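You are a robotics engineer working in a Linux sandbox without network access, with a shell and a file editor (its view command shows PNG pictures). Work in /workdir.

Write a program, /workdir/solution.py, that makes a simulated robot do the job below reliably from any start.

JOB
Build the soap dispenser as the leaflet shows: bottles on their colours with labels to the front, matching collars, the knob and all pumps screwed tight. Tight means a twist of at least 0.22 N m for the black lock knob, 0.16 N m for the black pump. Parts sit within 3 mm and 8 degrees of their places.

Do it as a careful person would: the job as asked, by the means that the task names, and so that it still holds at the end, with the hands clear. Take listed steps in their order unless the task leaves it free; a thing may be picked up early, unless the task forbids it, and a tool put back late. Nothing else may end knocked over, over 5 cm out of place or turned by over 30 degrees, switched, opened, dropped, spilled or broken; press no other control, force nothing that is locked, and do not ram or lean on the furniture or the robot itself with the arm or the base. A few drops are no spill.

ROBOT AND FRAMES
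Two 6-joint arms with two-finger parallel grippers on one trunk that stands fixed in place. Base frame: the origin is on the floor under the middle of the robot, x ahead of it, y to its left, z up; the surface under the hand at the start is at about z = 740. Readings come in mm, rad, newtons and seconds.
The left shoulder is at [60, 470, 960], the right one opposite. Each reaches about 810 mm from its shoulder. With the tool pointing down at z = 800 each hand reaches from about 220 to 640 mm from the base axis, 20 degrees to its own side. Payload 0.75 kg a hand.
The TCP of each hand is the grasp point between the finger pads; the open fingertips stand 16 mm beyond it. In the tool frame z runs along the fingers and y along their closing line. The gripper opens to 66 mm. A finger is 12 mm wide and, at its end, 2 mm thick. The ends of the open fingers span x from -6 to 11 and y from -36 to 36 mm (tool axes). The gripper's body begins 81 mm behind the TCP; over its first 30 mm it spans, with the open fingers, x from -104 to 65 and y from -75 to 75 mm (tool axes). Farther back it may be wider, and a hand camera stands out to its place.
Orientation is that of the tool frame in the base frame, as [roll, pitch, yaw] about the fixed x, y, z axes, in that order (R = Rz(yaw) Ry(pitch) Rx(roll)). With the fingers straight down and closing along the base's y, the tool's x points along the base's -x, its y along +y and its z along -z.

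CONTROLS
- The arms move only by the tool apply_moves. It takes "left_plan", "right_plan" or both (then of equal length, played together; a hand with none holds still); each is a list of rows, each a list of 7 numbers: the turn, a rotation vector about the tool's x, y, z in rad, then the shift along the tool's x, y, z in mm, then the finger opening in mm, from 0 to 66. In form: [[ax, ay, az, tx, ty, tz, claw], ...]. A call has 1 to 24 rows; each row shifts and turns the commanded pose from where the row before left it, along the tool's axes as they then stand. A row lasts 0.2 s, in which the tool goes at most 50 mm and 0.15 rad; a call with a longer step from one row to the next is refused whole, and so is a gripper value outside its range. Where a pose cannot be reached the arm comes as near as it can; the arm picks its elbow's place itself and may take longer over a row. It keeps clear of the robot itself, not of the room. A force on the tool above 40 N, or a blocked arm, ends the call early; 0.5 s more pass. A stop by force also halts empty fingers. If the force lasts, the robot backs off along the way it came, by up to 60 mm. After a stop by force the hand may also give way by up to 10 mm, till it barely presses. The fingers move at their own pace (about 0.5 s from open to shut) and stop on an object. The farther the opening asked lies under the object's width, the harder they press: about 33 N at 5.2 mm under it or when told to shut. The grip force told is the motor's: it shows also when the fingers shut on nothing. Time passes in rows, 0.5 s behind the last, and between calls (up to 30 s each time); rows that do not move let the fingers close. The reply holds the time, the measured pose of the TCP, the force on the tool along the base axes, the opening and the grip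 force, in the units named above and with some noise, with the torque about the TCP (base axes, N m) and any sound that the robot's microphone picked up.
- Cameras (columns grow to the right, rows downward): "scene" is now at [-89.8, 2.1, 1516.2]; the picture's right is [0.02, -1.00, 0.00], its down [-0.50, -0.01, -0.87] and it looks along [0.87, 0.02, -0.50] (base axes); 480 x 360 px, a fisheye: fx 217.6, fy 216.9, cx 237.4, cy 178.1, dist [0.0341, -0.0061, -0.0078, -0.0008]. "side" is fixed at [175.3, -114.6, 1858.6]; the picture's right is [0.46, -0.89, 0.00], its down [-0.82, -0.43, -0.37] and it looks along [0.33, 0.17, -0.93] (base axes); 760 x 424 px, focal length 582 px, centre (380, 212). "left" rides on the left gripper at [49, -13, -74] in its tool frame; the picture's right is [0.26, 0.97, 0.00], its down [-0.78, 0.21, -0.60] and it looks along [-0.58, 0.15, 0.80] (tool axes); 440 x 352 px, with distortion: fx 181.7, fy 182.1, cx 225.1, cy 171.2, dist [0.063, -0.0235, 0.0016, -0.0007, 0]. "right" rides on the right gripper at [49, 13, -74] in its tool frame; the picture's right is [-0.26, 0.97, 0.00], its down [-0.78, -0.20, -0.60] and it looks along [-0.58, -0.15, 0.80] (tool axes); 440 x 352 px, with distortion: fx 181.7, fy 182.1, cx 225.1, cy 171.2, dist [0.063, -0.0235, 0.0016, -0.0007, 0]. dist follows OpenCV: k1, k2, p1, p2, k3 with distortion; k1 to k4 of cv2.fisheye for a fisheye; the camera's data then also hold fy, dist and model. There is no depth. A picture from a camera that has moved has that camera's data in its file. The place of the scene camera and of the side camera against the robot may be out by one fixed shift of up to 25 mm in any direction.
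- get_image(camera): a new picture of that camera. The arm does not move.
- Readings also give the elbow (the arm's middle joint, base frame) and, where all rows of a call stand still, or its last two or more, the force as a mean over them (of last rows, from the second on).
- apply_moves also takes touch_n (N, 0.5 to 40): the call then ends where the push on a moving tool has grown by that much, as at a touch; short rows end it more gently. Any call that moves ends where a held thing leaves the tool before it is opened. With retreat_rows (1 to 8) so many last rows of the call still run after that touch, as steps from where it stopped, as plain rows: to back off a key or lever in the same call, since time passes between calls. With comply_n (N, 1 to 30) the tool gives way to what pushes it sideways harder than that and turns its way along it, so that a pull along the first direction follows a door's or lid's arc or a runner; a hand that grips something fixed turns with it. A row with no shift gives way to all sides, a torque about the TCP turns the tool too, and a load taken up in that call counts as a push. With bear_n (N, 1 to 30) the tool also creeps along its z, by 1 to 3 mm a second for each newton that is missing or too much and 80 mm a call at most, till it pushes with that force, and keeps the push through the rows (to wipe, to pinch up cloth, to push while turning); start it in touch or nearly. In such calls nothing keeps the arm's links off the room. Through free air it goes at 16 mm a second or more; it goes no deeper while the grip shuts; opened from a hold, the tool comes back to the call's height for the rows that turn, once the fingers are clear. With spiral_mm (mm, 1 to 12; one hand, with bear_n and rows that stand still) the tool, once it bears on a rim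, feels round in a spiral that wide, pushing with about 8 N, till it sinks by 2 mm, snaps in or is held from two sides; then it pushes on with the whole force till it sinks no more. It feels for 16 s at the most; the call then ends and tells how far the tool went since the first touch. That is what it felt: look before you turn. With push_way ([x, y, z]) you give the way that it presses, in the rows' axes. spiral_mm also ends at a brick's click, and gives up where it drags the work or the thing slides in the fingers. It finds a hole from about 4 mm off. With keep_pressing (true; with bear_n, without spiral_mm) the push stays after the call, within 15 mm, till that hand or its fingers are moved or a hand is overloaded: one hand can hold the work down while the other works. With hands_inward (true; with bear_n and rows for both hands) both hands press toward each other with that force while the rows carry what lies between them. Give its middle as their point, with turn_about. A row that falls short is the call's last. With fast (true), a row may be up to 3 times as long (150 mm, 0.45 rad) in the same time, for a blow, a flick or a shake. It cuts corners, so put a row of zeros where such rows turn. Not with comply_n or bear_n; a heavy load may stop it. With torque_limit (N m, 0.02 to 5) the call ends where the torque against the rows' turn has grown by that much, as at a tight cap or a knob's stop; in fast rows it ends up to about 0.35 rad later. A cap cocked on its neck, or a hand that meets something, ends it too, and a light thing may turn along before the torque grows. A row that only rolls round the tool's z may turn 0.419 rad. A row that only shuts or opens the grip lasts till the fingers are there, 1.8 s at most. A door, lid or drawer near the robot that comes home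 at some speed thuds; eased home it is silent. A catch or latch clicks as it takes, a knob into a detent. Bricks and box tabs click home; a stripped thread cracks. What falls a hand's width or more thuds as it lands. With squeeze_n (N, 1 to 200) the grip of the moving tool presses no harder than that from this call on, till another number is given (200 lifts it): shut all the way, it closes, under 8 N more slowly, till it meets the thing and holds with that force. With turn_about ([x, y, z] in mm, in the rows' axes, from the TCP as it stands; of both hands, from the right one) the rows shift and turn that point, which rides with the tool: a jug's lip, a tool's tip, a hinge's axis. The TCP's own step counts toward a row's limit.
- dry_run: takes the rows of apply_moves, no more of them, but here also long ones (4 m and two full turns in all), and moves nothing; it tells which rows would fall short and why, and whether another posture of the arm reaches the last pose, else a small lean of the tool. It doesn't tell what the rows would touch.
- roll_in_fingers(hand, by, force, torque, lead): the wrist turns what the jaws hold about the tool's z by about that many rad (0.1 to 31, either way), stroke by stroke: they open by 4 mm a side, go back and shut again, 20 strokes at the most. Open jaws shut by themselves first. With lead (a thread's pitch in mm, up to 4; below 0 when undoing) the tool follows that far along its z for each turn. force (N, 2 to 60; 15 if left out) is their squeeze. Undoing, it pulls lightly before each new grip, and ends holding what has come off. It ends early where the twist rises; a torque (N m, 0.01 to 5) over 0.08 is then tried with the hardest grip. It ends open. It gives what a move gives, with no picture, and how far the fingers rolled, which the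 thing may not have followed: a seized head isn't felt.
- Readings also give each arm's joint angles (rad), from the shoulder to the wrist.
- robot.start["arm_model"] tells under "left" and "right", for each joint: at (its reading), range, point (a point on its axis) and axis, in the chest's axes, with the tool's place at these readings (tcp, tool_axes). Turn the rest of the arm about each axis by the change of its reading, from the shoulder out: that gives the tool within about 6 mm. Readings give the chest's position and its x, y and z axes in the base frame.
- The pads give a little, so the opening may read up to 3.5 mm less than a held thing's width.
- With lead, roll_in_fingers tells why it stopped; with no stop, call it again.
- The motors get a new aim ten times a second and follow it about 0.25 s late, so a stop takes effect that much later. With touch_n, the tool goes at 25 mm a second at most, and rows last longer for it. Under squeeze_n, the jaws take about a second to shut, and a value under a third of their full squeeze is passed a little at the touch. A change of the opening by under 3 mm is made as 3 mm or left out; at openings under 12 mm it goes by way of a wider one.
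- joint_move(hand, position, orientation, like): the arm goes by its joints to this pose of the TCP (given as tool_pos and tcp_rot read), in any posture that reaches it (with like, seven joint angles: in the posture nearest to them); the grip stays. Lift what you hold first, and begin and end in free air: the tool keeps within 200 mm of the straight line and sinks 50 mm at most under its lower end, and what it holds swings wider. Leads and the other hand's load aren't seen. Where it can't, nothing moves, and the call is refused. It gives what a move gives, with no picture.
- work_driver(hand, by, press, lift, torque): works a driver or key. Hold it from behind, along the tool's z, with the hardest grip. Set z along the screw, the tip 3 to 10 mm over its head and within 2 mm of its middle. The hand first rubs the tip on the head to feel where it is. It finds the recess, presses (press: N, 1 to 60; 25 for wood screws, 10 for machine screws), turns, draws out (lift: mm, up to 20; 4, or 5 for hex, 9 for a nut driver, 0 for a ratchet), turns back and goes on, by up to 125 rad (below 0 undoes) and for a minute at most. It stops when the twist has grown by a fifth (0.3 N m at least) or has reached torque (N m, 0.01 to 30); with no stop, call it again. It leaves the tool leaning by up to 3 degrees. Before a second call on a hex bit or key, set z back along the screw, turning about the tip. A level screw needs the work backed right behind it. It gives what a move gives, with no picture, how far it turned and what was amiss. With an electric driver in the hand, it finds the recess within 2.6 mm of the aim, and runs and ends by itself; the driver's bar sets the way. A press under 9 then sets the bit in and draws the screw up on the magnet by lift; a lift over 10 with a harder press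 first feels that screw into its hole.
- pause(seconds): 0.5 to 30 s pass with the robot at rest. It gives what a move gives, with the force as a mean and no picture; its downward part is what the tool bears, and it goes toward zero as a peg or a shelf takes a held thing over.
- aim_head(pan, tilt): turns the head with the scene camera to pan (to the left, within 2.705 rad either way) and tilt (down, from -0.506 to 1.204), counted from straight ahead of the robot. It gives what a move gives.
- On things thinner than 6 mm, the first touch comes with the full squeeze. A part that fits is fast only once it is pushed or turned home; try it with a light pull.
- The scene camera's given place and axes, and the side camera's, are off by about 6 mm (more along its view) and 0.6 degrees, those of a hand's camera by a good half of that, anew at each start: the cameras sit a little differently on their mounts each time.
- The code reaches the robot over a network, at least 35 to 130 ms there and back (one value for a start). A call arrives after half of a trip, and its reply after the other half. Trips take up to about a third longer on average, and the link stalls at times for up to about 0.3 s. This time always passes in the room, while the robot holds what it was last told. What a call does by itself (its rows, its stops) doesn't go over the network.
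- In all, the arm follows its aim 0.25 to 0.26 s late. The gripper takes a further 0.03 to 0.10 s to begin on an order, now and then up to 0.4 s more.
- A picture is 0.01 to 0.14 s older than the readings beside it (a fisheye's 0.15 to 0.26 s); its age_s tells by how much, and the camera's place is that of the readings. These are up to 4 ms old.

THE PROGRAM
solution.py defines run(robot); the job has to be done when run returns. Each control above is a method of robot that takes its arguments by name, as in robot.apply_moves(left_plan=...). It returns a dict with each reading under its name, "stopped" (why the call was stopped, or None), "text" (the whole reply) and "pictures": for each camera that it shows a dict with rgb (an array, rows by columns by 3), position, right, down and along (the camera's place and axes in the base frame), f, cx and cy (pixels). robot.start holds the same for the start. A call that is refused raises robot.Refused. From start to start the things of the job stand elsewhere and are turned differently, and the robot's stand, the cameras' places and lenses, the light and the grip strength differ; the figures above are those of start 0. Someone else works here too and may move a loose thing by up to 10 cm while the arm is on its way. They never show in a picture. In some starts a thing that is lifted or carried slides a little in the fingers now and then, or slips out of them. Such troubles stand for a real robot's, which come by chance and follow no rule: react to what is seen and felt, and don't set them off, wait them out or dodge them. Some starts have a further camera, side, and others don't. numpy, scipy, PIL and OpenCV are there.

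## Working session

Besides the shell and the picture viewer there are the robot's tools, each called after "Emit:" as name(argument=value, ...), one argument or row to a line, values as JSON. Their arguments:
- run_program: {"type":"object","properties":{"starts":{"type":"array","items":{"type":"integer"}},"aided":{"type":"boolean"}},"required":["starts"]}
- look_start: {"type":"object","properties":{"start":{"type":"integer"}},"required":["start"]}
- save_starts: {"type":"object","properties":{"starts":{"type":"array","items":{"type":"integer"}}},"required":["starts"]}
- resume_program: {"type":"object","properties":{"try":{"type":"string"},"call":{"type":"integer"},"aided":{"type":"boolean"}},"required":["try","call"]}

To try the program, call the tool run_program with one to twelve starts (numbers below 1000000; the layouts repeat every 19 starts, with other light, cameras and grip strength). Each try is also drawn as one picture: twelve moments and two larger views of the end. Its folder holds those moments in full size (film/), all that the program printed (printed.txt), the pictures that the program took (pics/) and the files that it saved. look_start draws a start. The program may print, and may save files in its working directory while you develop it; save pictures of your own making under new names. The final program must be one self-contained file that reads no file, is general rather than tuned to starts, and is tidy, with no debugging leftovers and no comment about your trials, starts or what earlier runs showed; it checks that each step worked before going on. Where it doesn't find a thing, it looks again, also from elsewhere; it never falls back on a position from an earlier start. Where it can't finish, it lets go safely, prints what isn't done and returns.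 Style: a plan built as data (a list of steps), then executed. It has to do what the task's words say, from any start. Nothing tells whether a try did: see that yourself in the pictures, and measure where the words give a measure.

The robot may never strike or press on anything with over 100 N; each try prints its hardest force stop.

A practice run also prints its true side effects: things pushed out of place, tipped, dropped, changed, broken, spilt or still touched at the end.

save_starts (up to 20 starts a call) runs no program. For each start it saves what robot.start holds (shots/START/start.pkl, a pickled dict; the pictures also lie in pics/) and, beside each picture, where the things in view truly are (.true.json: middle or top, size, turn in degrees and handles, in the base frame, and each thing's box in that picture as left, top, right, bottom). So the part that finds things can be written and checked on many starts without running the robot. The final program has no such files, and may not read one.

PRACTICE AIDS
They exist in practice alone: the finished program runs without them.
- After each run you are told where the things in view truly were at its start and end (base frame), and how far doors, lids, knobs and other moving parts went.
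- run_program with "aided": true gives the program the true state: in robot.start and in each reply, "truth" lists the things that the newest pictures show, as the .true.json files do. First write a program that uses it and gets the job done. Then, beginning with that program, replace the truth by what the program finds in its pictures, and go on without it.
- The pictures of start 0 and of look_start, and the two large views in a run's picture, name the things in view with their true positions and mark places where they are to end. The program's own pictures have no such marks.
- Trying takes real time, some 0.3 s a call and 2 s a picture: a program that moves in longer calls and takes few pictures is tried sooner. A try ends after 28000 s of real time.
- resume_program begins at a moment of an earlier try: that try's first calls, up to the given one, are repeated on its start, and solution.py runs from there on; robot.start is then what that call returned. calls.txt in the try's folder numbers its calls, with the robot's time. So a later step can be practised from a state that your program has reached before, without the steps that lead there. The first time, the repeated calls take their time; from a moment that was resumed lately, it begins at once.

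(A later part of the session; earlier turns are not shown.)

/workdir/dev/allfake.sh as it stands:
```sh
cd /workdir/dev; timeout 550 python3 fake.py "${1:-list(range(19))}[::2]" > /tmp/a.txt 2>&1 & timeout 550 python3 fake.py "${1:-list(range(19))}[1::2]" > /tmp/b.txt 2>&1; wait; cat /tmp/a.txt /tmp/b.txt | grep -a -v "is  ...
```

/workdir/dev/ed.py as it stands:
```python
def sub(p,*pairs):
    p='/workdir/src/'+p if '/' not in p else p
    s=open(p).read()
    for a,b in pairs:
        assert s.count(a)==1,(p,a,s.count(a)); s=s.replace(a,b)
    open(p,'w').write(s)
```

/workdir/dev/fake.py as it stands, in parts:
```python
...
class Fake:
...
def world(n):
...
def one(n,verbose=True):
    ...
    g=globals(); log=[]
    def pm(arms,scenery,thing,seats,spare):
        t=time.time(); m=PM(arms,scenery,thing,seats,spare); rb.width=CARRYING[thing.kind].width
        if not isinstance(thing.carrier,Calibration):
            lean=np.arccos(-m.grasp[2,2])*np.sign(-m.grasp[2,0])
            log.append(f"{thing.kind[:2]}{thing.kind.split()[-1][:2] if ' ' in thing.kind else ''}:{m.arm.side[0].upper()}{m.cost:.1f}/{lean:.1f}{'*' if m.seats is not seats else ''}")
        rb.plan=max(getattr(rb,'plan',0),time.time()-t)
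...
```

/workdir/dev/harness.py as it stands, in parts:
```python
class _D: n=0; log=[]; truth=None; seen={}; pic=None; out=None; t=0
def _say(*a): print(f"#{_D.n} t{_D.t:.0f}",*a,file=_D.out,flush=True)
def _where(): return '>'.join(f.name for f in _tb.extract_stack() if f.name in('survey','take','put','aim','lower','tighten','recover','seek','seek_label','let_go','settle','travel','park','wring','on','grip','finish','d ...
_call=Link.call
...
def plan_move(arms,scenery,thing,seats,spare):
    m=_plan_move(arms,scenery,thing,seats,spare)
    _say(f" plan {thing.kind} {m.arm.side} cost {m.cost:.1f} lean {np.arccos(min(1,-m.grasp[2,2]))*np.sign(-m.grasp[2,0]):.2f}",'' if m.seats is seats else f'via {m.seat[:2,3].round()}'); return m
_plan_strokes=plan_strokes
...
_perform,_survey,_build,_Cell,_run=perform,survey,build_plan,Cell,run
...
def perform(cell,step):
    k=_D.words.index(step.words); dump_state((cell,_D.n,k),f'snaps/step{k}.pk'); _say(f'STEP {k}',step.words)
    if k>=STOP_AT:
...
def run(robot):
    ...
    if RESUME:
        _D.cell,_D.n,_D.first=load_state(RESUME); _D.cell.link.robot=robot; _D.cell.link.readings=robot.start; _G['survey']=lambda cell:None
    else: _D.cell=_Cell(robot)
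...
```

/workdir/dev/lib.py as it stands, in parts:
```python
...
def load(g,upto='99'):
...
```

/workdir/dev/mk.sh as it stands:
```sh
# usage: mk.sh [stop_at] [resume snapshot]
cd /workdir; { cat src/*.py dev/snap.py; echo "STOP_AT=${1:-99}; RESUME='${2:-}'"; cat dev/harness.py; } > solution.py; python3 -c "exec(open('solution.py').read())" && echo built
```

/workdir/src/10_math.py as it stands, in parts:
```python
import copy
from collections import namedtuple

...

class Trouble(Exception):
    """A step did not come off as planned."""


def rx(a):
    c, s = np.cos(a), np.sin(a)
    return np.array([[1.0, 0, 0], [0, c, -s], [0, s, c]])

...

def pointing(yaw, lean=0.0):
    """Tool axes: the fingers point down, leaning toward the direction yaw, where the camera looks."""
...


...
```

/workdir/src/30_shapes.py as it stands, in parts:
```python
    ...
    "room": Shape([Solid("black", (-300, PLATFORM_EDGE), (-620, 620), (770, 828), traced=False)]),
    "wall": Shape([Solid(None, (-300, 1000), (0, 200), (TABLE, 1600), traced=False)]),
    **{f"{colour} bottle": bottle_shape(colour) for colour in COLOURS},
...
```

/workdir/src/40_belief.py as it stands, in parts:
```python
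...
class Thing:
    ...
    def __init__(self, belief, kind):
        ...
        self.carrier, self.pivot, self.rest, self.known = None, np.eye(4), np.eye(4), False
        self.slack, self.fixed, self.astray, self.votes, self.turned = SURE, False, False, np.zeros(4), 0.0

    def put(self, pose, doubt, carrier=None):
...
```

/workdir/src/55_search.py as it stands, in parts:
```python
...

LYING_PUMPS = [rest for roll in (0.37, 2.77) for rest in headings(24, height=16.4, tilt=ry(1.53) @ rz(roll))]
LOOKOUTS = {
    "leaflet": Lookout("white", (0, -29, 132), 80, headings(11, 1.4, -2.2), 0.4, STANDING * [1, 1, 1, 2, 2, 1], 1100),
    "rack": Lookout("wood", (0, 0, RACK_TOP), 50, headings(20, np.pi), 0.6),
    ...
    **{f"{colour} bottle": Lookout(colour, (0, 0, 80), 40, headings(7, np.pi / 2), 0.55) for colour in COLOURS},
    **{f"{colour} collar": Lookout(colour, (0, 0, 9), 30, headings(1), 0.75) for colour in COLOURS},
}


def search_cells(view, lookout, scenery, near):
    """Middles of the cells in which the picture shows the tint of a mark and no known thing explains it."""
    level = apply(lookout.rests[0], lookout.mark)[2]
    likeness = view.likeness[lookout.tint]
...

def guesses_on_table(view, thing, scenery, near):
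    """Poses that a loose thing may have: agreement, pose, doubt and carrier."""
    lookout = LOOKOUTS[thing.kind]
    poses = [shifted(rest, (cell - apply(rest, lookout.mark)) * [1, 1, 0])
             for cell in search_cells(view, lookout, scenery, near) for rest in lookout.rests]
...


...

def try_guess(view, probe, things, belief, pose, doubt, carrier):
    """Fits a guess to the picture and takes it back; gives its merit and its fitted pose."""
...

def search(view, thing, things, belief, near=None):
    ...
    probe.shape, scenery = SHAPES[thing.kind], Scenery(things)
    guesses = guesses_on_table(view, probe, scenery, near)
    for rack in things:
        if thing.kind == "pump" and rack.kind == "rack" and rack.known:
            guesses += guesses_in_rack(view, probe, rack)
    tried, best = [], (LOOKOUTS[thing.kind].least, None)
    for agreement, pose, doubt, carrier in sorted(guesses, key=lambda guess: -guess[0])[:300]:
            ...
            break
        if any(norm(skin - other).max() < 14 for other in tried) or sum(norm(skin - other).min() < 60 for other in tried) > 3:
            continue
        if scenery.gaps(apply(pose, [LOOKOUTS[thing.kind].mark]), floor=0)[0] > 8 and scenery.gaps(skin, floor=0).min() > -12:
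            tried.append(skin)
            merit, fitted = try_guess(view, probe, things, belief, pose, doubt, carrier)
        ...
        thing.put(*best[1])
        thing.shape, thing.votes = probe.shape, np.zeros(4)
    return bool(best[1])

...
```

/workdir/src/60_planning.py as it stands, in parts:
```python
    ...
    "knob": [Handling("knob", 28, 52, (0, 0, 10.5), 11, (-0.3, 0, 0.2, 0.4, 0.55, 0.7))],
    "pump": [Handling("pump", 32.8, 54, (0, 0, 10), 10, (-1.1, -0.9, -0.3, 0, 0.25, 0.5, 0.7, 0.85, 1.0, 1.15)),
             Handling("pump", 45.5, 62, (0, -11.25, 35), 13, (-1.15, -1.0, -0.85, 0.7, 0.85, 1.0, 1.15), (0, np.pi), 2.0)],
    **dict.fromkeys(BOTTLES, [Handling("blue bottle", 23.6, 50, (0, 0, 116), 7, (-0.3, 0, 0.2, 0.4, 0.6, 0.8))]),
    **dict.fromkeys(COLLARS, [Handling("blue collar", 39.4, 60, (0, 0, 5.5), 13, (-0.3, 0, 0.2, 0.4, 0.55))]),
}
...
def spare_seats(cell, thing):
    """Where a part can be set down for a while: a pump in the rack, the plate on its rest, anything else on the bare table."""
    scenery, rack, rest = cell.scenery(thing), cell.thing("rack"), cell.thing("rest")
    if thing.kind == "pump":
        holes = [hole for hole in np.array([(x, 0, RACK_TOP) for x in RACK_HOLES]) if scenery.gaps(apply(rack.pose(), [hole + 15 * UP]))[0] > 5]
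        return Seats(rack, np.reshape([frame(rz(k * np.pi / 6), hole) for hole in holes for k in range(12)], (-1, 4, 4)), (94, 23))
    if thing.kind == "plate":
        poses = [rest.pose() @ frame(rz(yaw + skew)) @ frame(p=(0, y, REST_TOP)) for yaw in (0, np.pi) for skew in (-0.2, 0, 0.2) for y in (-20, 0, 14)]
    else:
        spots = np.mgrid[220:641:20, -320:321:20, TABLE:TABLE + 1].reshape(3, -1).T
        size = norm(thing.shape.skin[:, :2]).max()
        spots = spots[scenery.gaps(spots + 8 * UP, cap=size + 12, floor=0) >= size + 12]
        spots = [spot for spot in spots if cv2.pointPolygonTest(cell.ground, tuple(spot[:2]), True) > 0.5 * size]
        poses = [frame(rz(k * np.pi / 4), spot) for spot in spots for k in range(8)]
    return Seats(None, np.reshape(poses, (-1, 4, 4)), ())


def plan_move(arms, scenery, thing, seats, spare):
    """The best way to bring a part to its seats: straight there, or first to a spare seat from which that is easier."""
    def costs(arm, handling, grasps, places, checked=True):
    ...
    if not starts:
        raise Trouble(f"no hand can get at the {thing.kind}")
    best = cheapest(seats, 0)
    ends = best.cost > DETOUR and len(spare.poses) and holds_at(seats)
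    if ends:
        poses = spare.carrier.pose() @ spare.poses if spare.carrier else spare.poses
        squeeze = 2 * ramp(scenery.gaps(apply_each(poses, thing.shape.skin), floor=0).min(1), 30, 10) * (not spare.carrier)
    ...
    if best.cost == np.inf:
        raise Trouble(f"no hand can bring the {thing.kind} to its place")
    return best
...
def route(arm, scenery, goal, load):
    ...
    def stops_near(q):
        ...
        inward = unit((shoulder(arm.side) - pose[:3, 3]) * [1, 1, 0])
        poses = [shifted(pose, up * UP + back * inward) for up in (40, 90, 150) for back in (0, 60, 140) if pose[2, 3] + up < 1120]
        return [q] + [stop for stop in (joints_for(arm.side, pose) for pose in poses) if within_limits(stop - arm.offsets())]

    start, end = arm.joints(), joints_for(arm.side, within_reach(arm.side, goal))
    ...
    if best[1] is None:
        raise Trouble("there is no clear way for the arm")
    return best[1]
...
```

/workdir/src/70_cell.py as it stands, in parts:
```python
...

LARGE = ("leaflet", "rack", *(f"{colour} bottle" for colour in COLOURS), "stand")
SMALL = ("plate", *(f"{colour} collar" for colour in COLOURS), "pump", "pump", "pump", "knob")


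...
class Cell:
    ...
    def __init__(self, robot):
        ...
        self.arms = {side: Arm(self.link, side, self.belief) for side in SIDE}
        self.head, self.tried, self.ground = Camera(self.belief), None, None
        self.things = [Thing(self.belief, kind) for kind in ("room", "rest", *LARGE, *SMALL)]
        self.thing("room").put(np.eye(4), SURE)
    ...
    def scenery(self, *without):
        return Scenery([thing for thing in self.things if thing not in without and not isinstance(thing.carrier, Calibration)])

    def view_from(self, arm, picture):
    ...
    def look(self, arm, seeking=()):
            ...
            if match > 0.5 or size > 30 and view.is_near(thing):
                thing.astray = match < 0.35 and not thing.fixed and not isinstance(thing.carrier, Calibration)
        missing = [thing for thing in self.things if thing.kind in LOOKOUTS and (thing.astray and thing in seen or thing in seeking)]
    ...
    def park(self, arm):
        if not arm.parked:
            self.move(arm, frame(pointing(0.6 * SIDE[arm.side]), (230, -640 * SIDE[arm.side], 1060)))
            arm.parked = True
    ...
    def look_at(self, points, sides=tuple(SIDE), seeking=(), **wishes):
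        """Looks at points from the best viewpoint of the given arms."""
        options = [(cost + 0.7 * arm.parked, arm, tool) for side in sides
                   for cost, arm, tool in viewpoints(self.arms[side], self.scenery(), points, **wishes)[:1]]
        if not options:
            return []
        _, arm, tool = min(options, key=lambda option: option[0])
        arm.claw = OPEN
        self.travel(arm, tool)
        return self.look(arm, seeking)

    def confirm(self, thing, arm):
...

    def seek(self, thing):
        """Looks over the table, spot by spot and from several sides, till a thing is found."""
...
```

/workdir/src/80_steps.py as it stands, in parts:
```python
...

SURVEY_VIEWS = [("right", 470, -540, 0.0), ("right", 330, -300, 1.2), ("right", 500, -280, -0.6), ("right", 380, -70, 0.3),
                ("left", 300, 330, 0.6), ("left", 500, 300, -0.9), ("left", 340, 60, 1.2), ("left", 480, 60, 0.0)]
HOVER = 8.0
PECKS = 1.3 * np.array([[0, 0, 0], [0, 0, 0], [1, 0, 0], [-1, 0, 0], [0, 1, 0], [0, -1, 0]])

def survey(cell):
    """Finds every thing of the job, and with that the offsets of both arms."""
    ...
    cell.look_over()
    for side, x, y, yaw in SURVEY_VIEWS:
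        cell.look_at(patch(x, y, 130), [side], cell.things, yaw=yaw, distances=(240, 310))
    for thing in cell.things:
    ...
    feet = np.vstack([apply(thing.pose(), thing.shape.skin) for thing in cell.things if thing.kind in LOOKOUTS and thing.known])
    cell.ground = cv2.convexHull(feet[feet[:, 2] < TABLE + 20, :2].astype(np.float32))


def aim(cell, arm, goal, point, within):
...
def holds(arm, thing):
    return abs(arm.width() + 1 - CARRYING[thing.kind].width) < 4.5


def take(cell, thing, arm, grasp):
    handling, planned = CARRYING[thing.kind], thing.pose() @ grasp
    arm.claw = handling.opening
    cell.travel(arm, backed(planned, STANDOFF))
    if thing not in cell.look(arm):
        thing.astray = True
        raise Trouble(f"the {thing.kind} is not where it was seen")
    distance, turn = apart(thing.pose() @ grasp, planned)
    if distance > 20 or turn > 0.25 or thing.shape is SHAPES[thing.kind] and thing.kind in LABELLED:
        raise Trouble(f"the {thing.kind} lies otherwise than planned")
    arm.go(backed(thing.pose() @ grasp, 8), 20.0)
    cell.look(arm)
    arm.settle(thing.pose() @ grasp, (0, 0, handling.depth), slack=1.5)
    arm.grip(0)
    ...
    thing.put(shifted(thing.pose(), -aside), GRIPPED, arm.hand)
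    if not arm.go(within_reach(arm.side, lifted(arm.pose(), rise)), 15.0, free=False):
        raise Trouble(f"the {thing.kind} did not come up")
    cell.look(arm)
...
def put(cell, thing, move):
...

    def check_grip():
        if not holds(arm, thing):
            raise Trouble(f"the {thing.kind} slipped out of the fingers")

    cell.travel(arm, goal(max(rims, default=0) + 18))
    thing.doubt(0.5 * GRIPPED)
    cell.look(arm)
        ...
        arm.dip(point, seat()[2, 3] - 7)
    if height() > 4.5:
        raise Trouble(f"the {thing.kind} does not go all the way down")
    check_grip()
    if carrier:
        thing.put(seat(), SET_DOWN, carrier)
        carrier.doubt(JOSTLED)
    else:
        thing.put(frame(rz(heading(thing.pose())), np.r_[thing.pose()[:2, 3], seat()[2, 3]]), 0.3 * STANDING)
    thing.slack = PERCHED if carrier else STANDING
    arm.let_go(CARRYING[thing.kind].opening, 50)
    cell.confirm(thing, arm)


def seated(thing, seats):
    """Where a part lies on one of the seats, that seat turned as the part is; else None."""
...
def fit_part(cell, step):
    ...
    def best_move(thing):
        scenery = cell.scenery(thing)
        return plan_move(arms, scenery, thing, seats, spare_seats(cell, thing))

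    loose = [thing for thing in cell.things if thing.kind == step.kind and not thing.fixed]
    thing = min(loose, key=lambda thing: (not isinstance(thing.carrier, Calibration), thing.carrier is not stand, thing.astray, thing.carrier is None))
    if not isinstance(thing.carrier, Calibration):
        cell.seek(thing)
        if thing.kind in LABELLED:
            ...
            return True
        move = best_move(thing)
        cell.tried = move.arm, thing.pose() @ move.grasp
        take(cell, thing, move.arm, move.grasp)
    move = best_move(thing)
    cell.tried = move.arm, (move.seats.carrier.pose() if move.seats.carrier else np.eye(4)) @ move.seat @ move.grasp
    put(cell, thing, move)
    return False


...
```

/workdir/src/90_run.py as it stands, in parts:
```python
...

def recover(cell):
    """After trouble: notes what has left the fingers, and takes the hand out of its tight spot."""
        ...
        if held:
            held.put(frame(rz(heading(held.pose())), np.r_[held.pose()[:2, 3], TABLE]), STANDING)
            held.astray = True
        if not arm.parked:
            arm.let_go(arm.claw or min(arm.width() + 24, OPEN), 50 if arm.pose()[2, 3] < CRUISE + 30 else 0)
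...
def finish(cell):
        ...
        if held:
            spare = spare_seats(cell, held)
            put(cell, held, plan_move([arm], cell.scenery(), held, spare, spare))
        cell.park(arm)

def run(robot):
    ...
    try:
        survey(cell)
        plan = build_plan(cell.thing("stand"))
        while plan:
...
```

```bash
cd /workdir/dev; cp -r ../src /tmp/src_before_ctx; cat > /tmp/e1.py <<'EOF'
import sys; sys.path.insert(0,'/workdir/dev')
from ed import sub
sub('10_math.py',('''class Trouble(Exception):
    """A step did not come off as planned."""
''','''class Trouble(Exception):
    """A step did not come off as planned."""


class NoWay(Trouble):
    """No plan was found, and nothing has moved."""
'''),
('''def pointing(''','''def upright(T):
    return T[2, 2] > 0.8


def pointing('''))
sub('40_belief.py',('''        self.slack, self.fixed, self.astray, self.votes, self.turned = SURE, False, False, np.zeros(4), 0.0
''','''        self.slack, self.fixed, self.astray, self.fallen = SURE, False, False, False
        self.votes, self.turned, self.handling = np.zeros(4), 0.0, None

    @property
    def held(self):
        return isinstance(self.carrier, Calibration)
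'''))
sub('55_search.py',
('''LYING_PUMPS = [rest for roll in (0.37, 2.77) for rest in headings(24, height=16.4, tilt=ry(1.53) @ rz(roll))]
''','''LYING_PUMPS = [rest for roll in (0.37, 2.77) for rest in headings(24, height=16.4, tilt=ry(1.53) @ rz(roll))]
LYING_BOTTLES = headings(24, height=26, tilt=ry(np.pi / 2))
'''),
('''headings(1), 0.75) for colour in COLOURS},
}
''','''headings(1), 0.75) for colour in COLOURS},
}
AFTER_A_FALL = {
    "plate": Lookout("metal", (22, 0, 4), 50, headings(48), 0.68),
    **{f"{colour} bottle": Lookout(colour, (0, 0, 70), 50, LYING_BOTTLES, 0.55, LYING) for colour in COLOURS},
}
'''),
('''def guesses_on_table(view, thing, scenery, near):
    """Poses that a loose thing may have: agreement, pose, doubt and carrier."""
    lookout = LOOKOUTS[thing.kind]
''','''def guesses_on_table(view, thing, lookout, scenery, near):
    """Poses that a loose thing may have: agreement, pose, doubt and carrier."""
'''),
('''def try_guess(''','''def guesses_in_fingers(view, thing):
    """A held thing may have swung about the closing line, and slid along the fingers."""
    tool = thing.carrier.place()[0]
    poses = [tool @ frame(ry(swing), (0, 0, thing.handling.depth + slide)) @ frame(p=(0, 0, -thing.handling.depth)) @ inverse(tool) @ thing.pose()
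             for swing in np.arange(-12, 13) * 0.1 for slide in (-6, 0, 6)]
    return [(*best_shift(view, thing, pose, thing.handling.pinch, 5.0), GRIPPED, thing.carrier) for pose in poses]


def guesses_on_seat(view, thing):
    """A thing that was set on another may have stuck on its way down, askew."""
    tilts = [np.eye(3)] + [turned(tilt * rz(k * np.pi / 4)[0]) for tilt in (0.2, 0.4) for k in range(8)]
    poses = [lifted(thing.pose() @ frame(tilt), rise) for tilt in tilts for rise in (0, 8, 16, 24)]
    return [(*best_shift(view, thing, pose, LOOKOUTS[thing.kind].mark, 5.0), 2 * PERCHED, thing.carrier) for pose in poses]


def try_guess('''),
('''    guesses = guesses_on_table(view, probe, scenery, near)
    for rack in things:
        if thing.kind == "pump" and rack.kind == "rack" and rack.known:
            guesses += guesses_in_rack(view, probe, rack)
''','''    if thing.held:
        guesses = guesses_in_fingers(view, probe)
    else:
        guesses = guesses_on_table(view, probe, LOOKOUTS[thing.kind], scenery, near)
        if thing.fallen and thing.kind in AFTER_A_FALL:
            guesses += guesses_on_table(view, probe, AFTER_A_FALL[thing.kind], scenery, near)
        if thing.carrier and thing.carrier.kind == "stand":
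            guesses += guesses_on_seat(view, probe)
        if thing.kind == "pump":
            guesses += [guess for rack in things if rack.kind == "rack" and rack.known for guess in guesses_in_rack(view, probe, rack)]
'''),
('''        if any(norm(skin - other).max() < 14 for other in tried) or sum(norm(skin - other).min() < 60 for other in tried) > 3:
            continue
        if scenery.gaps(apply(pose, [LOOKOUTS[thing.kind].mark]), floor=0)[0] > 8 and scenery.gaps(skin, floor=0).min() > -12:
''','''        if any(norm(skin - other).max() < (5 if carrier else 14) for other in tried):
            continue
        if not carrier and sum(norm(skin - other).min() < 60 for other in tried) > 3:
            continue
        room = 0 if carrier else 8
        if scenery.gaps(apply(pose, [LOOKOUTS[thing.kind].mark]), floor=0)[0] > room and scenery.gaps(skin, floor=0).min() > -12:
'''),
('''        thing.shape, thing.votes = probe.shape, np.zeros(4)
''','''        if not thing.carrier:
            thing.shape, thing.votes = probe.shape, np.zeros(4)
'''))

sub('60_planning.py',
('''    "pump": [Handling("pump", 32.8, 54, (0, 0, 10), 10, (-1.1, -0.9, -0.3, 0, 0.25, 0.5, 0.7, 0.85, 1.0, 1.15)),
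             Handling("pump", 45.5, 62, (0, -11.25, 35), 13, (-1.15, -1.0, -0.85, 0.7, 0.85, 1.0, 1.15), (0, np.pi), 2.0)],
    **dict.fromkeys(BOTTLES, [Handling("blue bottle", 23.6, 50, (0, 0, 116), 7, (-0.3, 0, 0.2, 0.4, 0.6, 0.8))]),
''','''    "pump": [Handling("pump", 32.8, 54, (0, 0, 10), 10, (-0.3, 0, 0.25, 0.5, 0.7)),
             Handling("pump", 32.8, 48, (0, 0, 7), 12, (-1.3, -1.15, -1.0, 0.85, 1.0, 1.15, 1.3), np.arange(36) * np.pi / 18),
             Handling("pump", 11, 26, (0, 0, -21), 9, (-1.9, -1.57, -1.25, 1.25, 1.57, 1.9), cost=0.5)],
    **dict.fromkeys(BOTTLES, [Handling("blue bottle", 23.6, 50, (0, 0, 116), 7, (-0.3, 0, 0.2, 0.4, 0.6, 0.8)),
                              Handling("blue bottle", 52, OPEN, (0, 0, 58), 6, (-1.0, 0.8, 1.0, 1.2), np.arange(4) * np.pi / 2, 4.0)]),
'''),
('''    """Where a part can be set down for a while: a pump in the rack, the plate on its rest, anything else on the bare table."""
    scenery, rack, rest = cell.scenery(thing), cell.thing("rack"), cell.thing("rest")
    if thing.kind == "pump":
        holes = [hole for hole in np.array([(x, 0, RACK_TOP) for x in RACK_HOLES]) if scenery.gaps(apply(rack.pose(), [hole + 15 * UP]))[0] > 5]
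        return Seats(rack, np.reshape([frame(rz(k * np.pi / 6), hole) for hole in holes for k in range(12)], (-1, 4, 4)), (94, 23))
    if thing.kind == "plate":
        poses = [rest.pose() @ frame(rz(yaw + skew)) @ frame(p=(0, y, REST_TOP)) for yaw in (0, np.pi) for skew in (-0.2, 0, 0.2) for y in (-20, 0, 14)]
    else:
        spots = np.mgrid[220:641:20, -320:321:20, TABLE:TABLE + 1].reshape(3, -1).T
        size = norm(thing.shape.skin[:, :2]).max()
        spots = spots[scenery.gaps(spots + 8 * UP, cap=size + 12, floor=0) >= size + 12]
        spots = [spot for spot in spots if cv2.pointPolygonTest(cell.ground, tuple(spot[:2]), True) > 0.5 * size]
        poses = [frame(rz(k * np.pi / 4), spot) for spot in spots for k in range(8)]
    return Seats(None, np.reshape(poses, (-1, 4, 4)), ())


def plan_move(arms, scenery, thing, seats, spare):
''','''    """Where a part can be set down for a while: the plate on its rest, anything else on the bare table, a pump also in the rack."""
    scenery, rack, rest, spares = cell.scenery(thing), cell.thing("rack"), cell.thing("rest"), []
    if thing.kind == "plate":
        poses = [rest.pose() @ frame(rz(yaw + skew)) @ frame(p=(0, y, REST_TOP)) for yaw in (0, np.pi) for skew in (-0.2, 0, 0.2) for y in (-20, 0, 14)]
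        poses = [pose for pose in poses if apply(pose, thing.shape.skin)[:, 0].min() > PLATFORM_EDGE + 6]
        scenery = cell.scenery(thing, rest)
    else:
        grid, rests = (40, LYING_PUMPS[::3]) if thing.kind == "pump" else (20, headings(8))
        spots = np.mgrid[220:641:grid, -480:321:grid, 0:1].reshape(3, -1).T
        spots = spots[scenery.gaps(spots + (TABLE + 8) * UP, floor=0) >= 30]
        poses = [shifted(pose, spot) for spot in spots if cv2.pointPolygonTest(cell.ground, spot[:2].tolist(), True) > 10 for pose in rests]
    if poses:
        poses = np.array(poses)
        spares.append(Seats(None, poses[scenery.gaps(apply_each(poses, thing.shape.skin[::3]), cap=10, floor=0).min(1) > 8], ()))
    if thing.kind == "pump":
        holes = [hole for hole in np.array([(x, 0, RACK_TOP) for x in RACK_HOLES]) if scenery.gaps(apply(rack.pose(), [hole + 15 * UP]))[0] > 5]
        spares.append(Seats(rack, np.array([frame(rz(k * np.pi / 6), hole) for hole in holes for k in range(12)]), (94, 23)))
    return [spare for spare in spares if len(spare.poses)]


def plan_move(arms, scenery, thing, seats, spares):
'''),
('''        raise Trouble(f"no hand can get at the {thing.kind}")
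    best = cheapest(seats, 0)
    ends = best.cost > DETOUR and len(spare.poses) and holds_at(seats)
    if ends:
        poses''','''        raise NoWay(f"no hand can get at the {thing.kind}")
    best = cheapest(seats, 0)
    ends = best.cost > DETOUR and holds_at(seats)
    for spare in spares() if ends else ():
        poses'''),
('''        raise Trouble(f"no hand can bring''','''        raise NoWay(f"no hand can bring'''),
('''        raise Trouble("there is no clear way''','''        raise NoWay("there is no clear way'''),
('''for up in (40, 90, 150) for back in (0, 60, 140) if pose[2, 3] + up < 1120]
''','''for up in (40, 90, 150) for back in (0, 60, 140) if pose[2, 3] + up < 1120]
        poses.append(backed(pose, 60))
'''))

sub('70_cell.py',
('''        self.head, self.tried, self.ground = Camera(self.belief), None, None
''','''        self.head, self.tried, self.ground, self.unseen = Camera(self.belief), None, None, list(SURVEY_VIEWS)
        self.walls = {side: Thing(self.belief, "wall") for side in SIDE}
'''),
('''SMALL = ("plate", *(f"{colour} collar" for colour in COLOURS), "pump", "pump", "pump", "knob")
''','''SMALL = ("plate", *COLLARS, "pump", "pump", "pump", "knob")
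SURVEY_VIEWS = [("right", 470, -540, 0.0), ("right", 330, -300, 1.2), ("right", 500, -280, -0.6), ("right", 380, -70, 0.3),
                ("left", 300, 330, 0.6), ("left", 500, 300, -0.9), ("left", 340, 60, 1.2), ("left", 480, 60, 0.0)]
'''),
('''*(f"{colour} bottle" for colour in COLOURS), "stand")''','''*BOTTLES, "stand")'''),
('''        return Scenery([thing for thing in self.things if thing not in without and not isinstance(thing.carrier, Calibration)])
''','''        """What a hand has to keep clear of; a wall may stand close beyond the outermost things."""
        things = [thing for thing in self.things if thing.known and not thing.held]
        for side, wall in self.walls.items():
            width = max(-SIDE[side] * thing.pose()[1, 3] for thing in things)
            wall.put(frame(p=(0, -SIDE[side] * max(725, width + 150), 0)), SURE)
        return Scenery([thing for thing in (*things, *self.walls.values()) if thing not in without])
'''),
('''match < 0.35 and not thing.fixed and not isinstance(thing.carrier, Calibration)''','''match < 0.35 + 0.15 * thing.held and not thing.fixed'''),
('''(230, -640 * SIDE[arm.side], 1060)''','''(250, -580 * SIDE[arm.side], 1060)'''),
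('''        options = [(cost + 0.7 * arm.parked, arm, tool) for side in sides
                   for cost, arm, tool in viewpoints(self.arms[side], self.scenery(), points, **wishes)[:1]]
        if not options:
            return []
        _, arm, tool = min(options, key=lambda option: option[0])
        arm.claw = OPEN
        self.travel(arm, tool)
        return self.look(arm, seeking)
''','''        options = [(cost + 0.7 * arm.parked, arm, tool) for side in sides if not self.held_by(self.arms[side])
                   for cost, arm, tool in viewpoints(self.arms[side], self.scenery(), points, **wishes)[:3]]
        for _, arm, tool in sorted(options, key=lambda option: option[0]):
            arm.claw = OPEN
            with contextlib.suppress(NoWay):
                self.travel(arm, tool)
                return self.look(arm, seeking)
        return []
'''),
('''    def seek(self, thing):''','''    def inspect(self, thing):
        """Looks at a thing closely, from three sides."""
        for yaw in (0.0, 1.0, -1.0):
            self.look_at(apply(thing.pose(), thing.shape.skin[::7]), yaw=yaw, distances=(130, 170))

    def seek(self, thing):'''))
sub('10_math.py',('import copy\n','import contextlib\nimport copy\n'))
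sub('30_shapes.py',('(-300, 1000), (0, 200), (TABLE, 1600)','(-300, 1000), (-5, 5), (TABLE, 1600)'))

sub('80_steps.py',
('''SURVEY_VIEWS = [("right", 470, -540, 0.0), ("right", 330, -300, 1.2), ("right", 500, -280, -0.6), ("right", 380, -70, 0.3),
                ("left", 300, 330, 0.6), ("left", 500, 300, -0.9), ("left", 340, 60, 1.2), ("left", 480, 60, 0.0)]
''',''),
('''def survey(cell):''','''def survey(cell, step):'''),
('''    for side, x, y, yaw in SURVEY_VIEWS:
''','''    while cell.unseen:
        side, x, y, yaw = cell.unseen.pop(0)
'''),
('''feet[:, 2] < TABLE + 20, :2].astype(np.float32))
''','''feet[:, 2] < TABLE + 20, :2].astype(np.float32))
    return True
'''),
('''CARRYING[thing.kind].width) < 4.5''','''thing.handling.width) < 4.5'''),
('''def take(cell, thing, arm, grasp):
    handling, planned = CARRYING[thing.kind], thing.pose() @ grasp
    arm.claw = handling.opening
    cell.travel(arm, backed(planned, STANDOFF))
    if thing not in cell.look(arm):
        thing.astray = True
        raise Trouble(f"the {thing.kind} is not where it was seen")
    distance, turn = apart(thing.pose() @ grasp, planned)
    if distance > 20 or turn > 0.25 or thing.shape is SHAPES[thing.kind] and thing.kind in LABELLED:
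        raise Trouble(f"the {thing.kind} lies otherwise than planned")
    arm.go(backed(thing.pose() @ grasp, 8), 20.0)
    cell.look(arm)
    arm.settle(''','''def lift(arm, thing, rise):
    """Raises a part that has just been gripped; one that lies under the robot's platform is drawn out first."""
    tool, under = arm.pose(), PLATFORM_EDGE + 12 - apply(thing.pose(), thing.shape.skin)[:, 0].min()
    if under > 0:
        tool = shifted(tool, (under, 0, 7))
        if not arm.follow(arm.line(lifted(arm.pose(), 7), 10.0) + arm.line(tool, 10.0, lifted(arm.pose(), 7)), free=False):
            return False
    return arm.go(within_reach(arm.side, lifted(tool, rise)), 15.0, free=False)


def take(cell, thing, move):
    """Comes at a part from behind the grasp, looking as it goes, grips it and lifts it."""
    arm, handling, grasp, planned = move.arm, move.handling, move.grasp, thing.pose() @ move.grasp

    def check_place():
        distance, turn = apart(thing.pose() @ grasp, planned)
        if thing.astray or distance > 20 or turn > 0.25 or thing.shape is SHAPES[thing.kind] and thing.kind in LABELLED:
            raise Trouble(f"the {thing.kind} is not as it was seen")

    arm.claw, thing.handling = handling.opening, handling
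    cell.travel(arm, within_reach(arm.side, backed(planned, STANDOFF)))
    if thing not in cell.look(arm):
        thing.astray = True
    check_place()
    arm.go(backed(thing.pose() @ grasp, 8), 20.0)
    cell.look(arm)
    check_place()
    arm.settle('''),
('''    if not arm.go(within_reach(arm.side, lifted(arm.pose(), rise)), 15.0, free=False):
''','''    if not lift(arm, thing, rise):
'''),
('''    if height() > 4.5:
        raise Trouble(f"the {thing.kind} does not go all the way down")
    check_grip()
''','''    check_grip()
    thing.doubt(0.5 * GRIPPED)
    cell.look(arm)
    if height() > 4.5 or thing.pose()[:3, 2] @ seat()[:3, 2] < np.cos(0.2):
        raise Trouble(f"the {thing.kind} does not go all the way down")
'''),
('''    if carrier:
        thing.put(seat(), SET_DOWN, carrier)
        carrier.doubt(JOSTLED)
    else:
        thing.put(frame(rz(heading(thing.pose())), np.r_[thing.pose()[:2, 3], seat()[2, 3]]), 0.3 * STANDING)
    thing.slack = PERCHED if carrier else STANDING
    arm.let_go(CARRYING[thing.kind].opening, 50)
''','''    slack = PERCHED if carrier else STANDING if upright(seat()) else LYING
    if carrier:
        thing.put(seat(), SET_DOWN, carrier)
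        carrier.doubt(JOSTLED)
    else:
        thing.put(shifted(seat(), (thing.pose() - seat())[:3, 3] * [1, 1, 0]), 0.4 * slack)
    thing.slack = slack
    arm.let_go(thing.handling.opening, 50)
'''),
('''        scenery = cell.scenery(thing)
        return plan_move(arms, scenery, thing, seats, spare_seats(cell, thing))
''','''        return plan_move(arms, cell.scenery(thing), thing, seats, lambda: spare_seats(cell, thing))
'''),
('''(not isinstance(thing.carrier, Calibration), thing.carrier is not stand''','''(not thing.held, thing.carrier is not stand'''),
('''    if not isinstance(thing.carrier, Calibration):
        cell.seek''','''    if not thing.held:
        cell.seek'''),
('''        move = best_move(thing)
        cell.tried = move.arm, thing.pose() @ move.grasp
        take(cell, thing, move.arm, move.grasp)
''','''        try:
            move = best_move(thing)
        except NoWay:
            cell.inspect(thing)
            raise
        cell.tried = move.arm, thing.pose() @ move.grasp
        take(cell, thing, move)
'''))
sub('90_run.py',
('''            held.astray = True
''','''            held.astray = held.fallen = True
'''),
('''            spare = spare_seats(cell, held)
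            put(cell, held, plan_move([arm], cell.scenery(), held, spare, spare))
''','''            set_aside(cell, arm, held)
'''),
('''        survey(cell)
''','''        perform(cell, Step(survey, None, None, (), "find the things"))
'''),
('''def recover(cell):''','''def set_aside(cell, arm, thing):
    """Sets a held part down on a spare seat; where it hangs too askew for that, it is lowered to the table as it is."""
    spares = spare_seats(cell, thing)
    for spare in reversed(spares):
        with contextlib.suppress(NoWay):
            return put(cell, thing, plan_move([arm], cell.scenery(), thing, spare, list))
    spots = np.vstack([spare.poses[:, :3, 3] for spare in spares if not spare.carrier] or [thing.pose()[None, :3, 3]])
    spot = spots[np.argmin(norm(spots - thing.pose()[:3, 3]))]
    skin = apply(thing.pose(), thing.shape.skin)
    goal = shifted(arm.pose(), np.r_[(spot - skin.mean(0))[:2], spot[2] - skin[:, 2].min()])
    cell.travel(arm, lifted(goal, 40))
    arm.go(within_reach(arm.side, goal), 10.0, free=False)
    note_fall(thing)
    arm.let_go(thing.handling.opening, 50)


def note_fall(thing):
    thing.put(frame(rz(heading(thing.pose())), np.r_[thing.pose()[:2, 3], TABLE]), STANDING)
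    thing.astray = thing.fallen = True


def recover(cell):'''),
('''            held.put(frame(rz(heading(held.pose())), np.r_[held.pose()[:2, 3], TABLE]), STANDING)
            held.astray = held.fallen = True
''','''            note_fall(held)
'''))
EOF
python3 /tmp/e1.py; grep -n "Calibration" ../src/*.py; cat allfake.sh; cat worlds.py | head -40
```

```text
../src/20_motion.py:26:        self.hand, self.camera = Calibration(belief, side, self.read_joints), Camera(belief)
../src/40_belief.py:46:class Calibration:
../src/40_belief.py:81:        return isinstance(self.carrier, Calibration)
../src/40_belief.py:85:        self.pivot = frame(p=(0, 0, 0) if isinstance(carrier, Calibration) and self.shape else local[:3, 3])
cd /workdir/dev; timeout 550 python3 fake.py "${1:-list(range(19))}[::2]" > /tmp/a.txt 2>&1 & timeout 550 python3 fake.py "${1:-list(range(19))}[1::2]" > /tmp/b.txt 2>&1; wait; cat /tmp/a.txt /tmp/b.txt | grep -a -v "is built" | uniq -c | sed 's/Not done.*//; s/^ *1 //' | cut -c1-420
import fake
from fake import *
W={}
for n in range(19):
    seen={}
    import json,os
    ts=[t for m in (n,n+19) for L in layout(m).values() for t in L]
    for run in glob.glob(f'/workdir/runs/024_start{n}'):
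        ts+=[x for _,r in pickle.load(open(run+'/log.pkl','rb')) for x in r.get('truth') or []]
    out=[]
    for t in ts:
        k,T=true_pose(t)
        if k not in SHAPES or any(k==o[0] and norm(np.array(t['centre'])-o[3]['centre'])<25 for o in out): continue
        if k=='pump' and t['tilt']>45:
            best=None
            T=None
        out.append([k,T,k=='pump' and t['tilt']<45,t])
    print(n,sorted(k for k,*_ in out if k in('pump','rack','leaflet','rest','knob')),len(out),[ (o[3]['centre'],o[3]['yaw'],o[3]['foot_top_z']) for o in out if o[1] is None],[(o[3]['centre'],o[3]['yaw']) for o in out if o[0]=='rack'])
    W[n]=out
pickle.dump(W,open('/workdir/dev/worlds_raw.pkl','wb'))
```

```bash
cd /workdir/dev; cat > /tmp/e2.py <<'EOF'
import sys; sys.path.insert(0,'/workdir/dev')
from ed import sub
sub('55_search.py',('''        if any(norm(skin - other).max() < (5 if carrier else 14) for other in tried):
            continue
        if not carrier and sum(norm(skin - other).min() < 60 for other in tried) > 3:
            continue
''','''        if any(norm(skin - other).max() < 14 for other in tried) or sum(norm(skin - other).min() < 60 for other in tried) > 3:
            continue
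'''))
s=open('/workdir/src/90_run.py').read()
a=s.index('def set_aside'); b=s.index('def recover')
open('/workdir/src/90_run.py','w').write(s[:a]+s[b:])
sub('90_run.py',('set_aside(cell, arm, held)','set_aside(cell, held)'))
sub('80_steps.py',
('''def seated(''','''def note_fall(thing):
    thing.put(frame(rz(heading(thing.pose())), np.r_[thing.pose()[:2, 3], TABLE]), STANDING)
    thing.astray = thing.fallen = True


def set_aside(cell, thing):
    """Sets a held part down on a spare seat; where it hangs too askew for that, it is lowered there as it is."""
    arm, spares = cell.arms[thing.carrier.side], spare_seats(cell, thing)
    for spare in reversed(spares):
        with contextlib.suppress(NoWay):
            return put(cell, thing, plan_move([arm], cell.scenery(), thing, spare, list))
    spots = np.vstack([spare.poses[:, :3, 3] for spare in spares if not spare.carrier] or [[*thing.pose()[:2, 3], TABLE]])
    spot, skin = spots[np.argmin(norm(spots - thing.pose()[:3, 3]))], apply(thing.pose(), thing.shape.skin)
    goal = shifted(arm.pose(), spot - [*skin.mean(0)[:2], skin[:, 2].min()])
    cell.travel(arm, lifted(goal, 40))
    arm.go(within_reach(arm.side, goal), 10.0, free=False)
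    note_fall(thing)
    arm.let_go(thing.handling.opening, 50)


def seated('''),
('''        try:
            move = best_move(thing)
        except NoWay:
            cell.inspect(thing)
            raise
        cell.tried = move.arm, thing.pose() @ move.grasp
        take(cell, thing, move)
    move = best_move(thing)
    cell.tried = move.arm, (move.seats.carrier.pose() if move.seats.carrier else np.eye(4)) @ move.seat @ move.grasp
    put(cell, thing, move)
    return False
''','''    try:
        if not thing.held:
            take(cell, thing, best_move(thing))
        put(cell, thing, best_move(thing))
    except NoWay:
        set_aside(cell, thing) if thing.held else cell.inspect(thing)
        raise
    return False
'''),
('''    arm.claw, thing.handling = handling.opening, handling
''','''    arm.claw, thing.handling, cell.tried = handling.opening, handling, (arm, planned)
'''),
('''    cell.travel(arm, goal(max(rims, default=0) + 18))
''','''    cell.tried = arm, goal(0)
    cell.travel(arm, goal(max(rims, default=0) + 18))
'''))
sub('/workdir/dev/fake.py',('def pm(arms,scenery,thing,seats,spare)','def pm(arms,scenery,thing,seats,spare)'),('rb.width=CARRYING[thing.kind].width','rb.width=m.handling.width'),
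("{'*' if m.seats is not seats else ''}","{'h'+str(CARRYING[thing.kind].index(m.handling)) if m.handling is not CARRYING[thing.kind][0] else ''}{('*R' if m.seats.carrier else '*') if m.seats is not seats else ''}"))
sub('/workdir/dev/harness.py',
("""    k=_D.words.index(step.words);""","""    if step.action is _survey: return None if RESUME else _perform(cell,step)
    k=_D.words.index(step.words);
    if ONLY and k not in ONLY: return
    if ONLY and step.kind=='pump' and step.action is fit_part:
        for t in cell.things:
            if t.kind=='pump' and t.carrier is cell.thing('rack'): t.fixed=True
        if all(t.fixed for t in cell.things if t.kind=='pump'): raise _Stop
   """),
("; _G['survey']=lambda cell:None",""),
("'dip','confirm'","'dip','confirm','inspect','lift','set_aside'"),
("""    _say(f" plan {thing.kind} {m.arm.side} cost""","""    _say(f" plan {thing.kind} {m.arm.side} h{CARRYING[thing.kind].index(m.handling)} cost"""))
sub('/workdir/dev/mk.sh',("""RESUME='${2:-}'\"""","""RESUME='${2:-}'; ONLY=[${3:-}]\""""))
EOF
python3 /tmp/e2.py; cat > w2.py <<'EOF'
from replay import *
W=pickle.load(open('/workdir/dev/worlds.pkl','rb'))
for f in sorted(glob.glob('/workdir/runs/029*/snaps/world.pk')):
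    cell,_,_=load_state(f); n=int(f.split('start')[1][:2])%19
    ps=[t for t in cell.things if t.kind=='pump']
    if min(norm(a.pose()[:3,3]-b.pose()[:3,3]) for a in ps for b in ps if a is not b)<20:
        ly=[t for t in ps if t.carrier is None]; keep=[ly[0]]; print(n,'dup')
        rk=cell.thing('rack').pose(); old=[e for e in W[n] if e[0]=='rack'][0][1]
        inr=[('pump',frame(p=rk[:3,3]-old[:3,3])@e[1],True) for e in W[n] if e[0]=='pump' and e[2]]
        W[n]=[e for e in W[n] if e[0] not in('pump','rack')]+[('rack',rk,False),('pump',ly[0].pose(),False)]+inr
    else: W[n]=[e for e in W[n] if e[0] not in('pump','rack')]+[(t.kind,t.pose(),t.carrier is not None) for t in cell.things if t.kind in('pump','rack')]
    print(n,len(W[n]))
pickle.dump(W,open('/workdir/dev/worlds.pkl','wb'))
EOF
cp worlds.pkl worlds_old.pkl; python3 w2.py; bash allfake.sh
```

```text
0 dup
0 14
1 dup
1 15
3 dup
3 15
5 dup
5 15
6 dup
6 15
9 15
11 dup
11 15
12 dup
12 15
14 dup
14 14
15 dup
15 15
17 dup
17 14
     10 While trying to find the things: the pump was not found.
Giving up: it was not possible to find the things. 
0  | t 1832 calls 662 pics 578 plan 0.0s
2 blbo:R1.6/0.6 grbo:R0.2/0.2 orbo:L1.6/0.6 pl:R1.6/0.1 kn:R1.2/0.4 [R lean 0.0 span 5.6] blco:R0.2/0.0 grco:L4.3/0.2* grco:R0.7/0.0 orco:R0.4/0.2 pu:R0.1/0.0 [R lean 0.0 span 5.6] pu:R0.0/0.0 [R lean 0.0 span 5.6] pu:R0.0/0.0 [R lean 0.0 span 5.6] | t 585 calls 302 pics 117 plan 3.5s
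4 blbo:L3.9/0.0* blbo:L0.7/0.6 grbo:L0.2/0.2 orbo:L0.1/0.0 pl:R7.5/0.0 kn:R0.4/0.4 [R lean 0.3 span 2.6] blco:L1.6/0.5 grco:L0.4/0.2 orco:L0.6/-0.3 pu:R1.2/0.5 [L lean 0.0 span 5.6] pu:R1.0/0.3 [R lean 0.0 span 5.6] pu:R0.0/0.0 [R lean 0.0 span 5.6] | t 709 calls 353 pics 126 plan 2.4s
6 blbo:L2.7/0.8 grbo:L0.7/0.6 orbo:L3.7/0.2* orbo:L0.3/0.2 pl:R1.8/0.4 kn:R0.5/0.4 [R lean 0.6 span 2.3] blco:R1.6/0.5 grco:L1.5/0.5 orco:L0.5/-0.3 pu:R1.6/0.7 [L lean 0.3 span 2.5] pu:R1.2/0.5 [R lean 0.3 span 2.6] pu:R1.6/-1.3h1 [R lean 0.0 span 5.6] | t 842 calls 439 pics 137 plan 3.1s
     10 While trying to set a pump into the blue bottle: no hand can get at the pump.
Giving up: it was not possible to set a pump into the blue bottle. 
8 blbo:L2.5/0.8 grbo:L0.6/0.6 orbo:L0.2/0.2 pl:R3.0/0.0 kn:R0.7/0.0 [R lean 0.0 span 5.6] blco:R3.3/0.5 grco:L1.5/0.5 orco:L0.5/-0.3 pu:R0.9/0.3 [R lean 0.0 span 5.6] pu:R0.0/0.0 [R lean 0.0 span 5.6] | t 608 calls 308 pics 128 plan 4.1s
10 blbo:L1.1/0.6 grbo:L0.4/0.4 orbo:L0.0/0.0 pl:R1.2/0.3 kn:R0.5/0.4 [R lean 0.45 span 2.5] blco:L2.3/0.5 grco:L0.7/0.4 orco:L0.1/0.0 pu:R1.3/0.5 [L lean 0.0 span 5.6] pu:R1.0/0.3 [R lean 0.0 span 5.6] pu:R0.0/0.0 [R lean 0.0 span 5.6] | t 682 calls 340 pics 120 plan 0.2s
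12 blbo:L2.4/0.8 grbo:L0.7/0.6 orbo:L0.2/0.2 pl:R2.3/0.5 kn:R0.6/0.5 [R lean 0.6 span 2.0] blco:L4.6/0.2* blco:R0.8/0.0 grco:L2.2/0.4 orco:L0.4/0.2 pu:R1.8/0.7 [L lean 0.3 span 2.8] pu:R1.2/0.5 [R lean 0.45 span 2.4] pu:R1.4/-1.0h1 [R lean 0.0 span 5.6] | t 855 calls 442 pics 139 plan 3.8s
14 blbo:L4.7/0.6* blbo:R0.9/0.2 grbo:L1.5/0.6 orbo:L0.4/0.4 pl:R1.6/0.5 kn:R0.6/0.5 [R lean 0.6 span 1.8] blco:L4.6/0.2* blco:R0.9/0.2 grco:L1.8/0.5 orco:L0.6/0.4 pu:R1.6/0.7 [L lean 0.6 span 2.6] pu:R1.2/0.5 [R lean 0.45 span 2.3] pu:R1.5/1.1h1 [R lean 0.0 span 5.6] | t 903 calls 481 pics 149 plan 3.5s
16 blbo:L4.2/0.0* blbo:R0.9/0.2 grbo:R2.0/0.6 orbo:L1.3/0.4 pl:R0.9/0.2 kn:R0.3/0.2 [R lean 0.0 span 5.4] blco:R1.3/0.4 grco:L2.8/0.5 orco:L0.6/0.4 pu:R1.2/0.5 [R lean 0.75 span 2.4] pu:R0.2/0.3 [R lean 0.0 span 5.6] pu:R0.0/0.0 [R lean 0.0 span 5.6] | t 640 calls 339 pics 123 plan 2.7s
18 orbo:L4.5/0.0* orbo:R1.3/0.4 grbo:L4.6/0.0* grbo:L1.1/0.8 blbo:L4.0/0.2* blbo:L0.6/0.6 pl:L8.9/0.2* pl:R3.1/0.3h1 kn:R0.4/0.4 [R lean 0.6 span 2.3] orco:L4.7/0.2* orco:R1.0/0.2 grco:L2.5/0.5 blco:L0.7/0.5 pu:R3.3/0.9h1 [L lean 0.75 span 2.0] pu:R1.5/0.7 [R lean 0.75 span 2.0] pu:R2.5/-1.2h1 [R lean 0.0 span 5.4] | t 973 calls 507 pics 164 plan 3.4s
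While trying to stand the green bottle on its colour: there is no clear way for the arm.
1 orbo:L4.0/0.0* orbo:R0.7/0.0 grbo:R3.0/0.6 grbo:R0.0/0.0 blbo:L4.1/0.0* blbo:L0.9/0.6 pl:R0.8/0.1 kn:R0.4/0.2 [R lean 0.0 span 5.6] orco:R1.3/0.5 grco:L4.3/0.2* grco:R0.7/0.0 blco:R0.5/0.2 pu:R0.5/0.3 [R lean 0.3 span 2.7] pu:R0.1/0.0 [R lean 0.0 span 5.6] pu:R2.6/-1.0h1 [R lean 0.0 span 5.6] | t 706 calls 364 pics 138 plan 6.1s
3 blbo:L4.1/0.0* blbo:R0.9/0.2 grbo:L1.9/0.8 orbo:L0.7/0.6 pl:R1.0/0.2 kn:R0.2/0.2 [R lean 0.0 span 5.6] blco:L4.3/0.0* blco:R1.0/0.2 grco:L3.5/0.5 orco:L0.7/0.5 pu:R1.2/0.5 [R lean 0.6 span 2.3] pu:R0.2/0.3 [R lean 0.0 span 5.6] pu:R2.9/-1.3h1 [R lean 0.0 span 5.6] | t 667 calls 350 pics 128 plan 4.6s
5 blbo:L1.2/0.8 grbo:L0.4/0.4 orbo:L0.2/0.2 pl:R1.3/0.3 kn:R0.5/0.4 [R lean 0.3 span 2.6] blco:R2.1/0.5 grco:L1.4/0.4 orco:L0.5/0.2 pu:R1.4/0.5 [L lean 0.0 span 5.6] pu:R1.0/0.3 [R lean 0.0 span 5.6] pu:R2.4/1.3h1 [R lean 0.0 span 5.6] | t 678 calls 339 pics 120 plan 0.1s
7 blbo:L3.0/0.8 grbo:L3.8/0.0* grbo:L0.6/0.6 orbo:L0.4/0.4 pl:R1.3/0.4 kn:R0.4/0.4 [R lean 0.6 span 2.5] blco:L5.1/-0.3* blco:R1.3/-0.3 grco:L2.3/0.5 orco:L0.6/0.4 pu:R1.5/0.7 [L lean 0.45 span 2.5] pu:R1.1/0.3 [R lean 0.15 span 2.9] pu:R0.1/0.0 [R lean 0.0 span 5.6] | t 859 calls 438 pics 141 plan 3.5s
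9 orbo:L1.5/0.8 grbo:L2.6/0.6 blbo:L0.1/0.0 pl:R0.9/0.2 kn:R0.2/0.2 [R lean 0.0 span 5.6] orco:L4.4/0.2* orco:R0.7/0.0 grco:L1.5/0.5 blco:L0.3/0.0 pu:R1.3/0.5 [L lean 0.0 span 5.6] pu:R1.0/0.3 [R lean 0.0 span 5.6] pu:R6.9/-1.9h2* pu:R1.0/0.9h1 [R lean 0.0 span 5.6] | t 615 calls 319 pics 123 plan 5.8s
11 blbo:L3.9/0.0* blbo:R0.7/0.0 grbo:R2.5/0.8 orbo:L1.6/0.6 pl:R1.2/0.1 kn:R0.5/0.2 [R lean 0.0 span 5.6] blco:R0.9/0.4 grco:L4.4/0.2* grco:R0.7/0.0 orco:L1.4/0.5 pu:R1.0/0.3 [R lean 0.15 span 3.1] pu:R0.2/0.0 [R lean 0.0 span 5.6] pu:R4.1/-1.3h1 [R lean 0.0 span 5.6] | t 649 calls 333 pics 125 plan 5.8s
13 blbo:L4.3/0.0* blbo:R1.1/0.4 grbo:L1.4/0.6 orbo:L0.4/0.4 pl:R2.2/0.5 kn:R0.6/0.4 [R lean 0.6 span 2.1] blco:L4.6/0.2* blco:R0.9/0.2 grco:L1.5/0.5 orco:L0.6/0.4 pu:R1.7/0.9h1 [L lean 0.45 span 2.3] pu:R1.2/0.5 [R lean 0.45 span 2.4] pu:R0.2/0.3 [R lean 0.0 span 5.6] | t 890 calls 465 pics 146 plan 3.8s
15 orbo:L3.9/0.0* orbo:R0.7/0.0 grbo:L4.3/0.2* grbo:R0.9/0.2 blbo:L2.4/0.6 pl:R0.8/0.0 kn:R0.1/0.0 [R lean 0.0 span 5.6] orco:L4.3/0.0* orco:R0.7/0.0 grco:L4.4/0.0* grco:R0.9/0.2 blco:L1.3/0.4 pu:R1.4/0.5 [R lean 0.75 span 2.1] pu:R0.3/0.3 [R lean 0.15 span 2.9] pu:R3.9/-1.2h1 [R lean 0.0 span 5.6] | t 794 calls 408 pics 143 plan 5.4s
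17 blbo:L3.3/0.8 grbo:L0.7/0.6 orbo:L4.0/0.4* orbo:L0.4/0.4 pl:R6.1/0.6h2 kn:R1.1/0.7 [R lean 0.6 span 0.9] blco:L5.2/-0.3* blco:R1.4/0.4 grco:L1.6/0.5 orco:L0.6/0.4 pu:R2.7/1.0h1 [L lean 0.6 span 2.5] pu:R1.6/0.7 [R lean 0.75 span 1.9] pu:R6.1/1.3h1 [R lean 0.45 span 2.7] | t 1034 calls 625 pics 173 plan 4.4s
```

```bash
cd /workdir; bash dev/mk.sh 99 "" 0,13,14
```

```text
built
```

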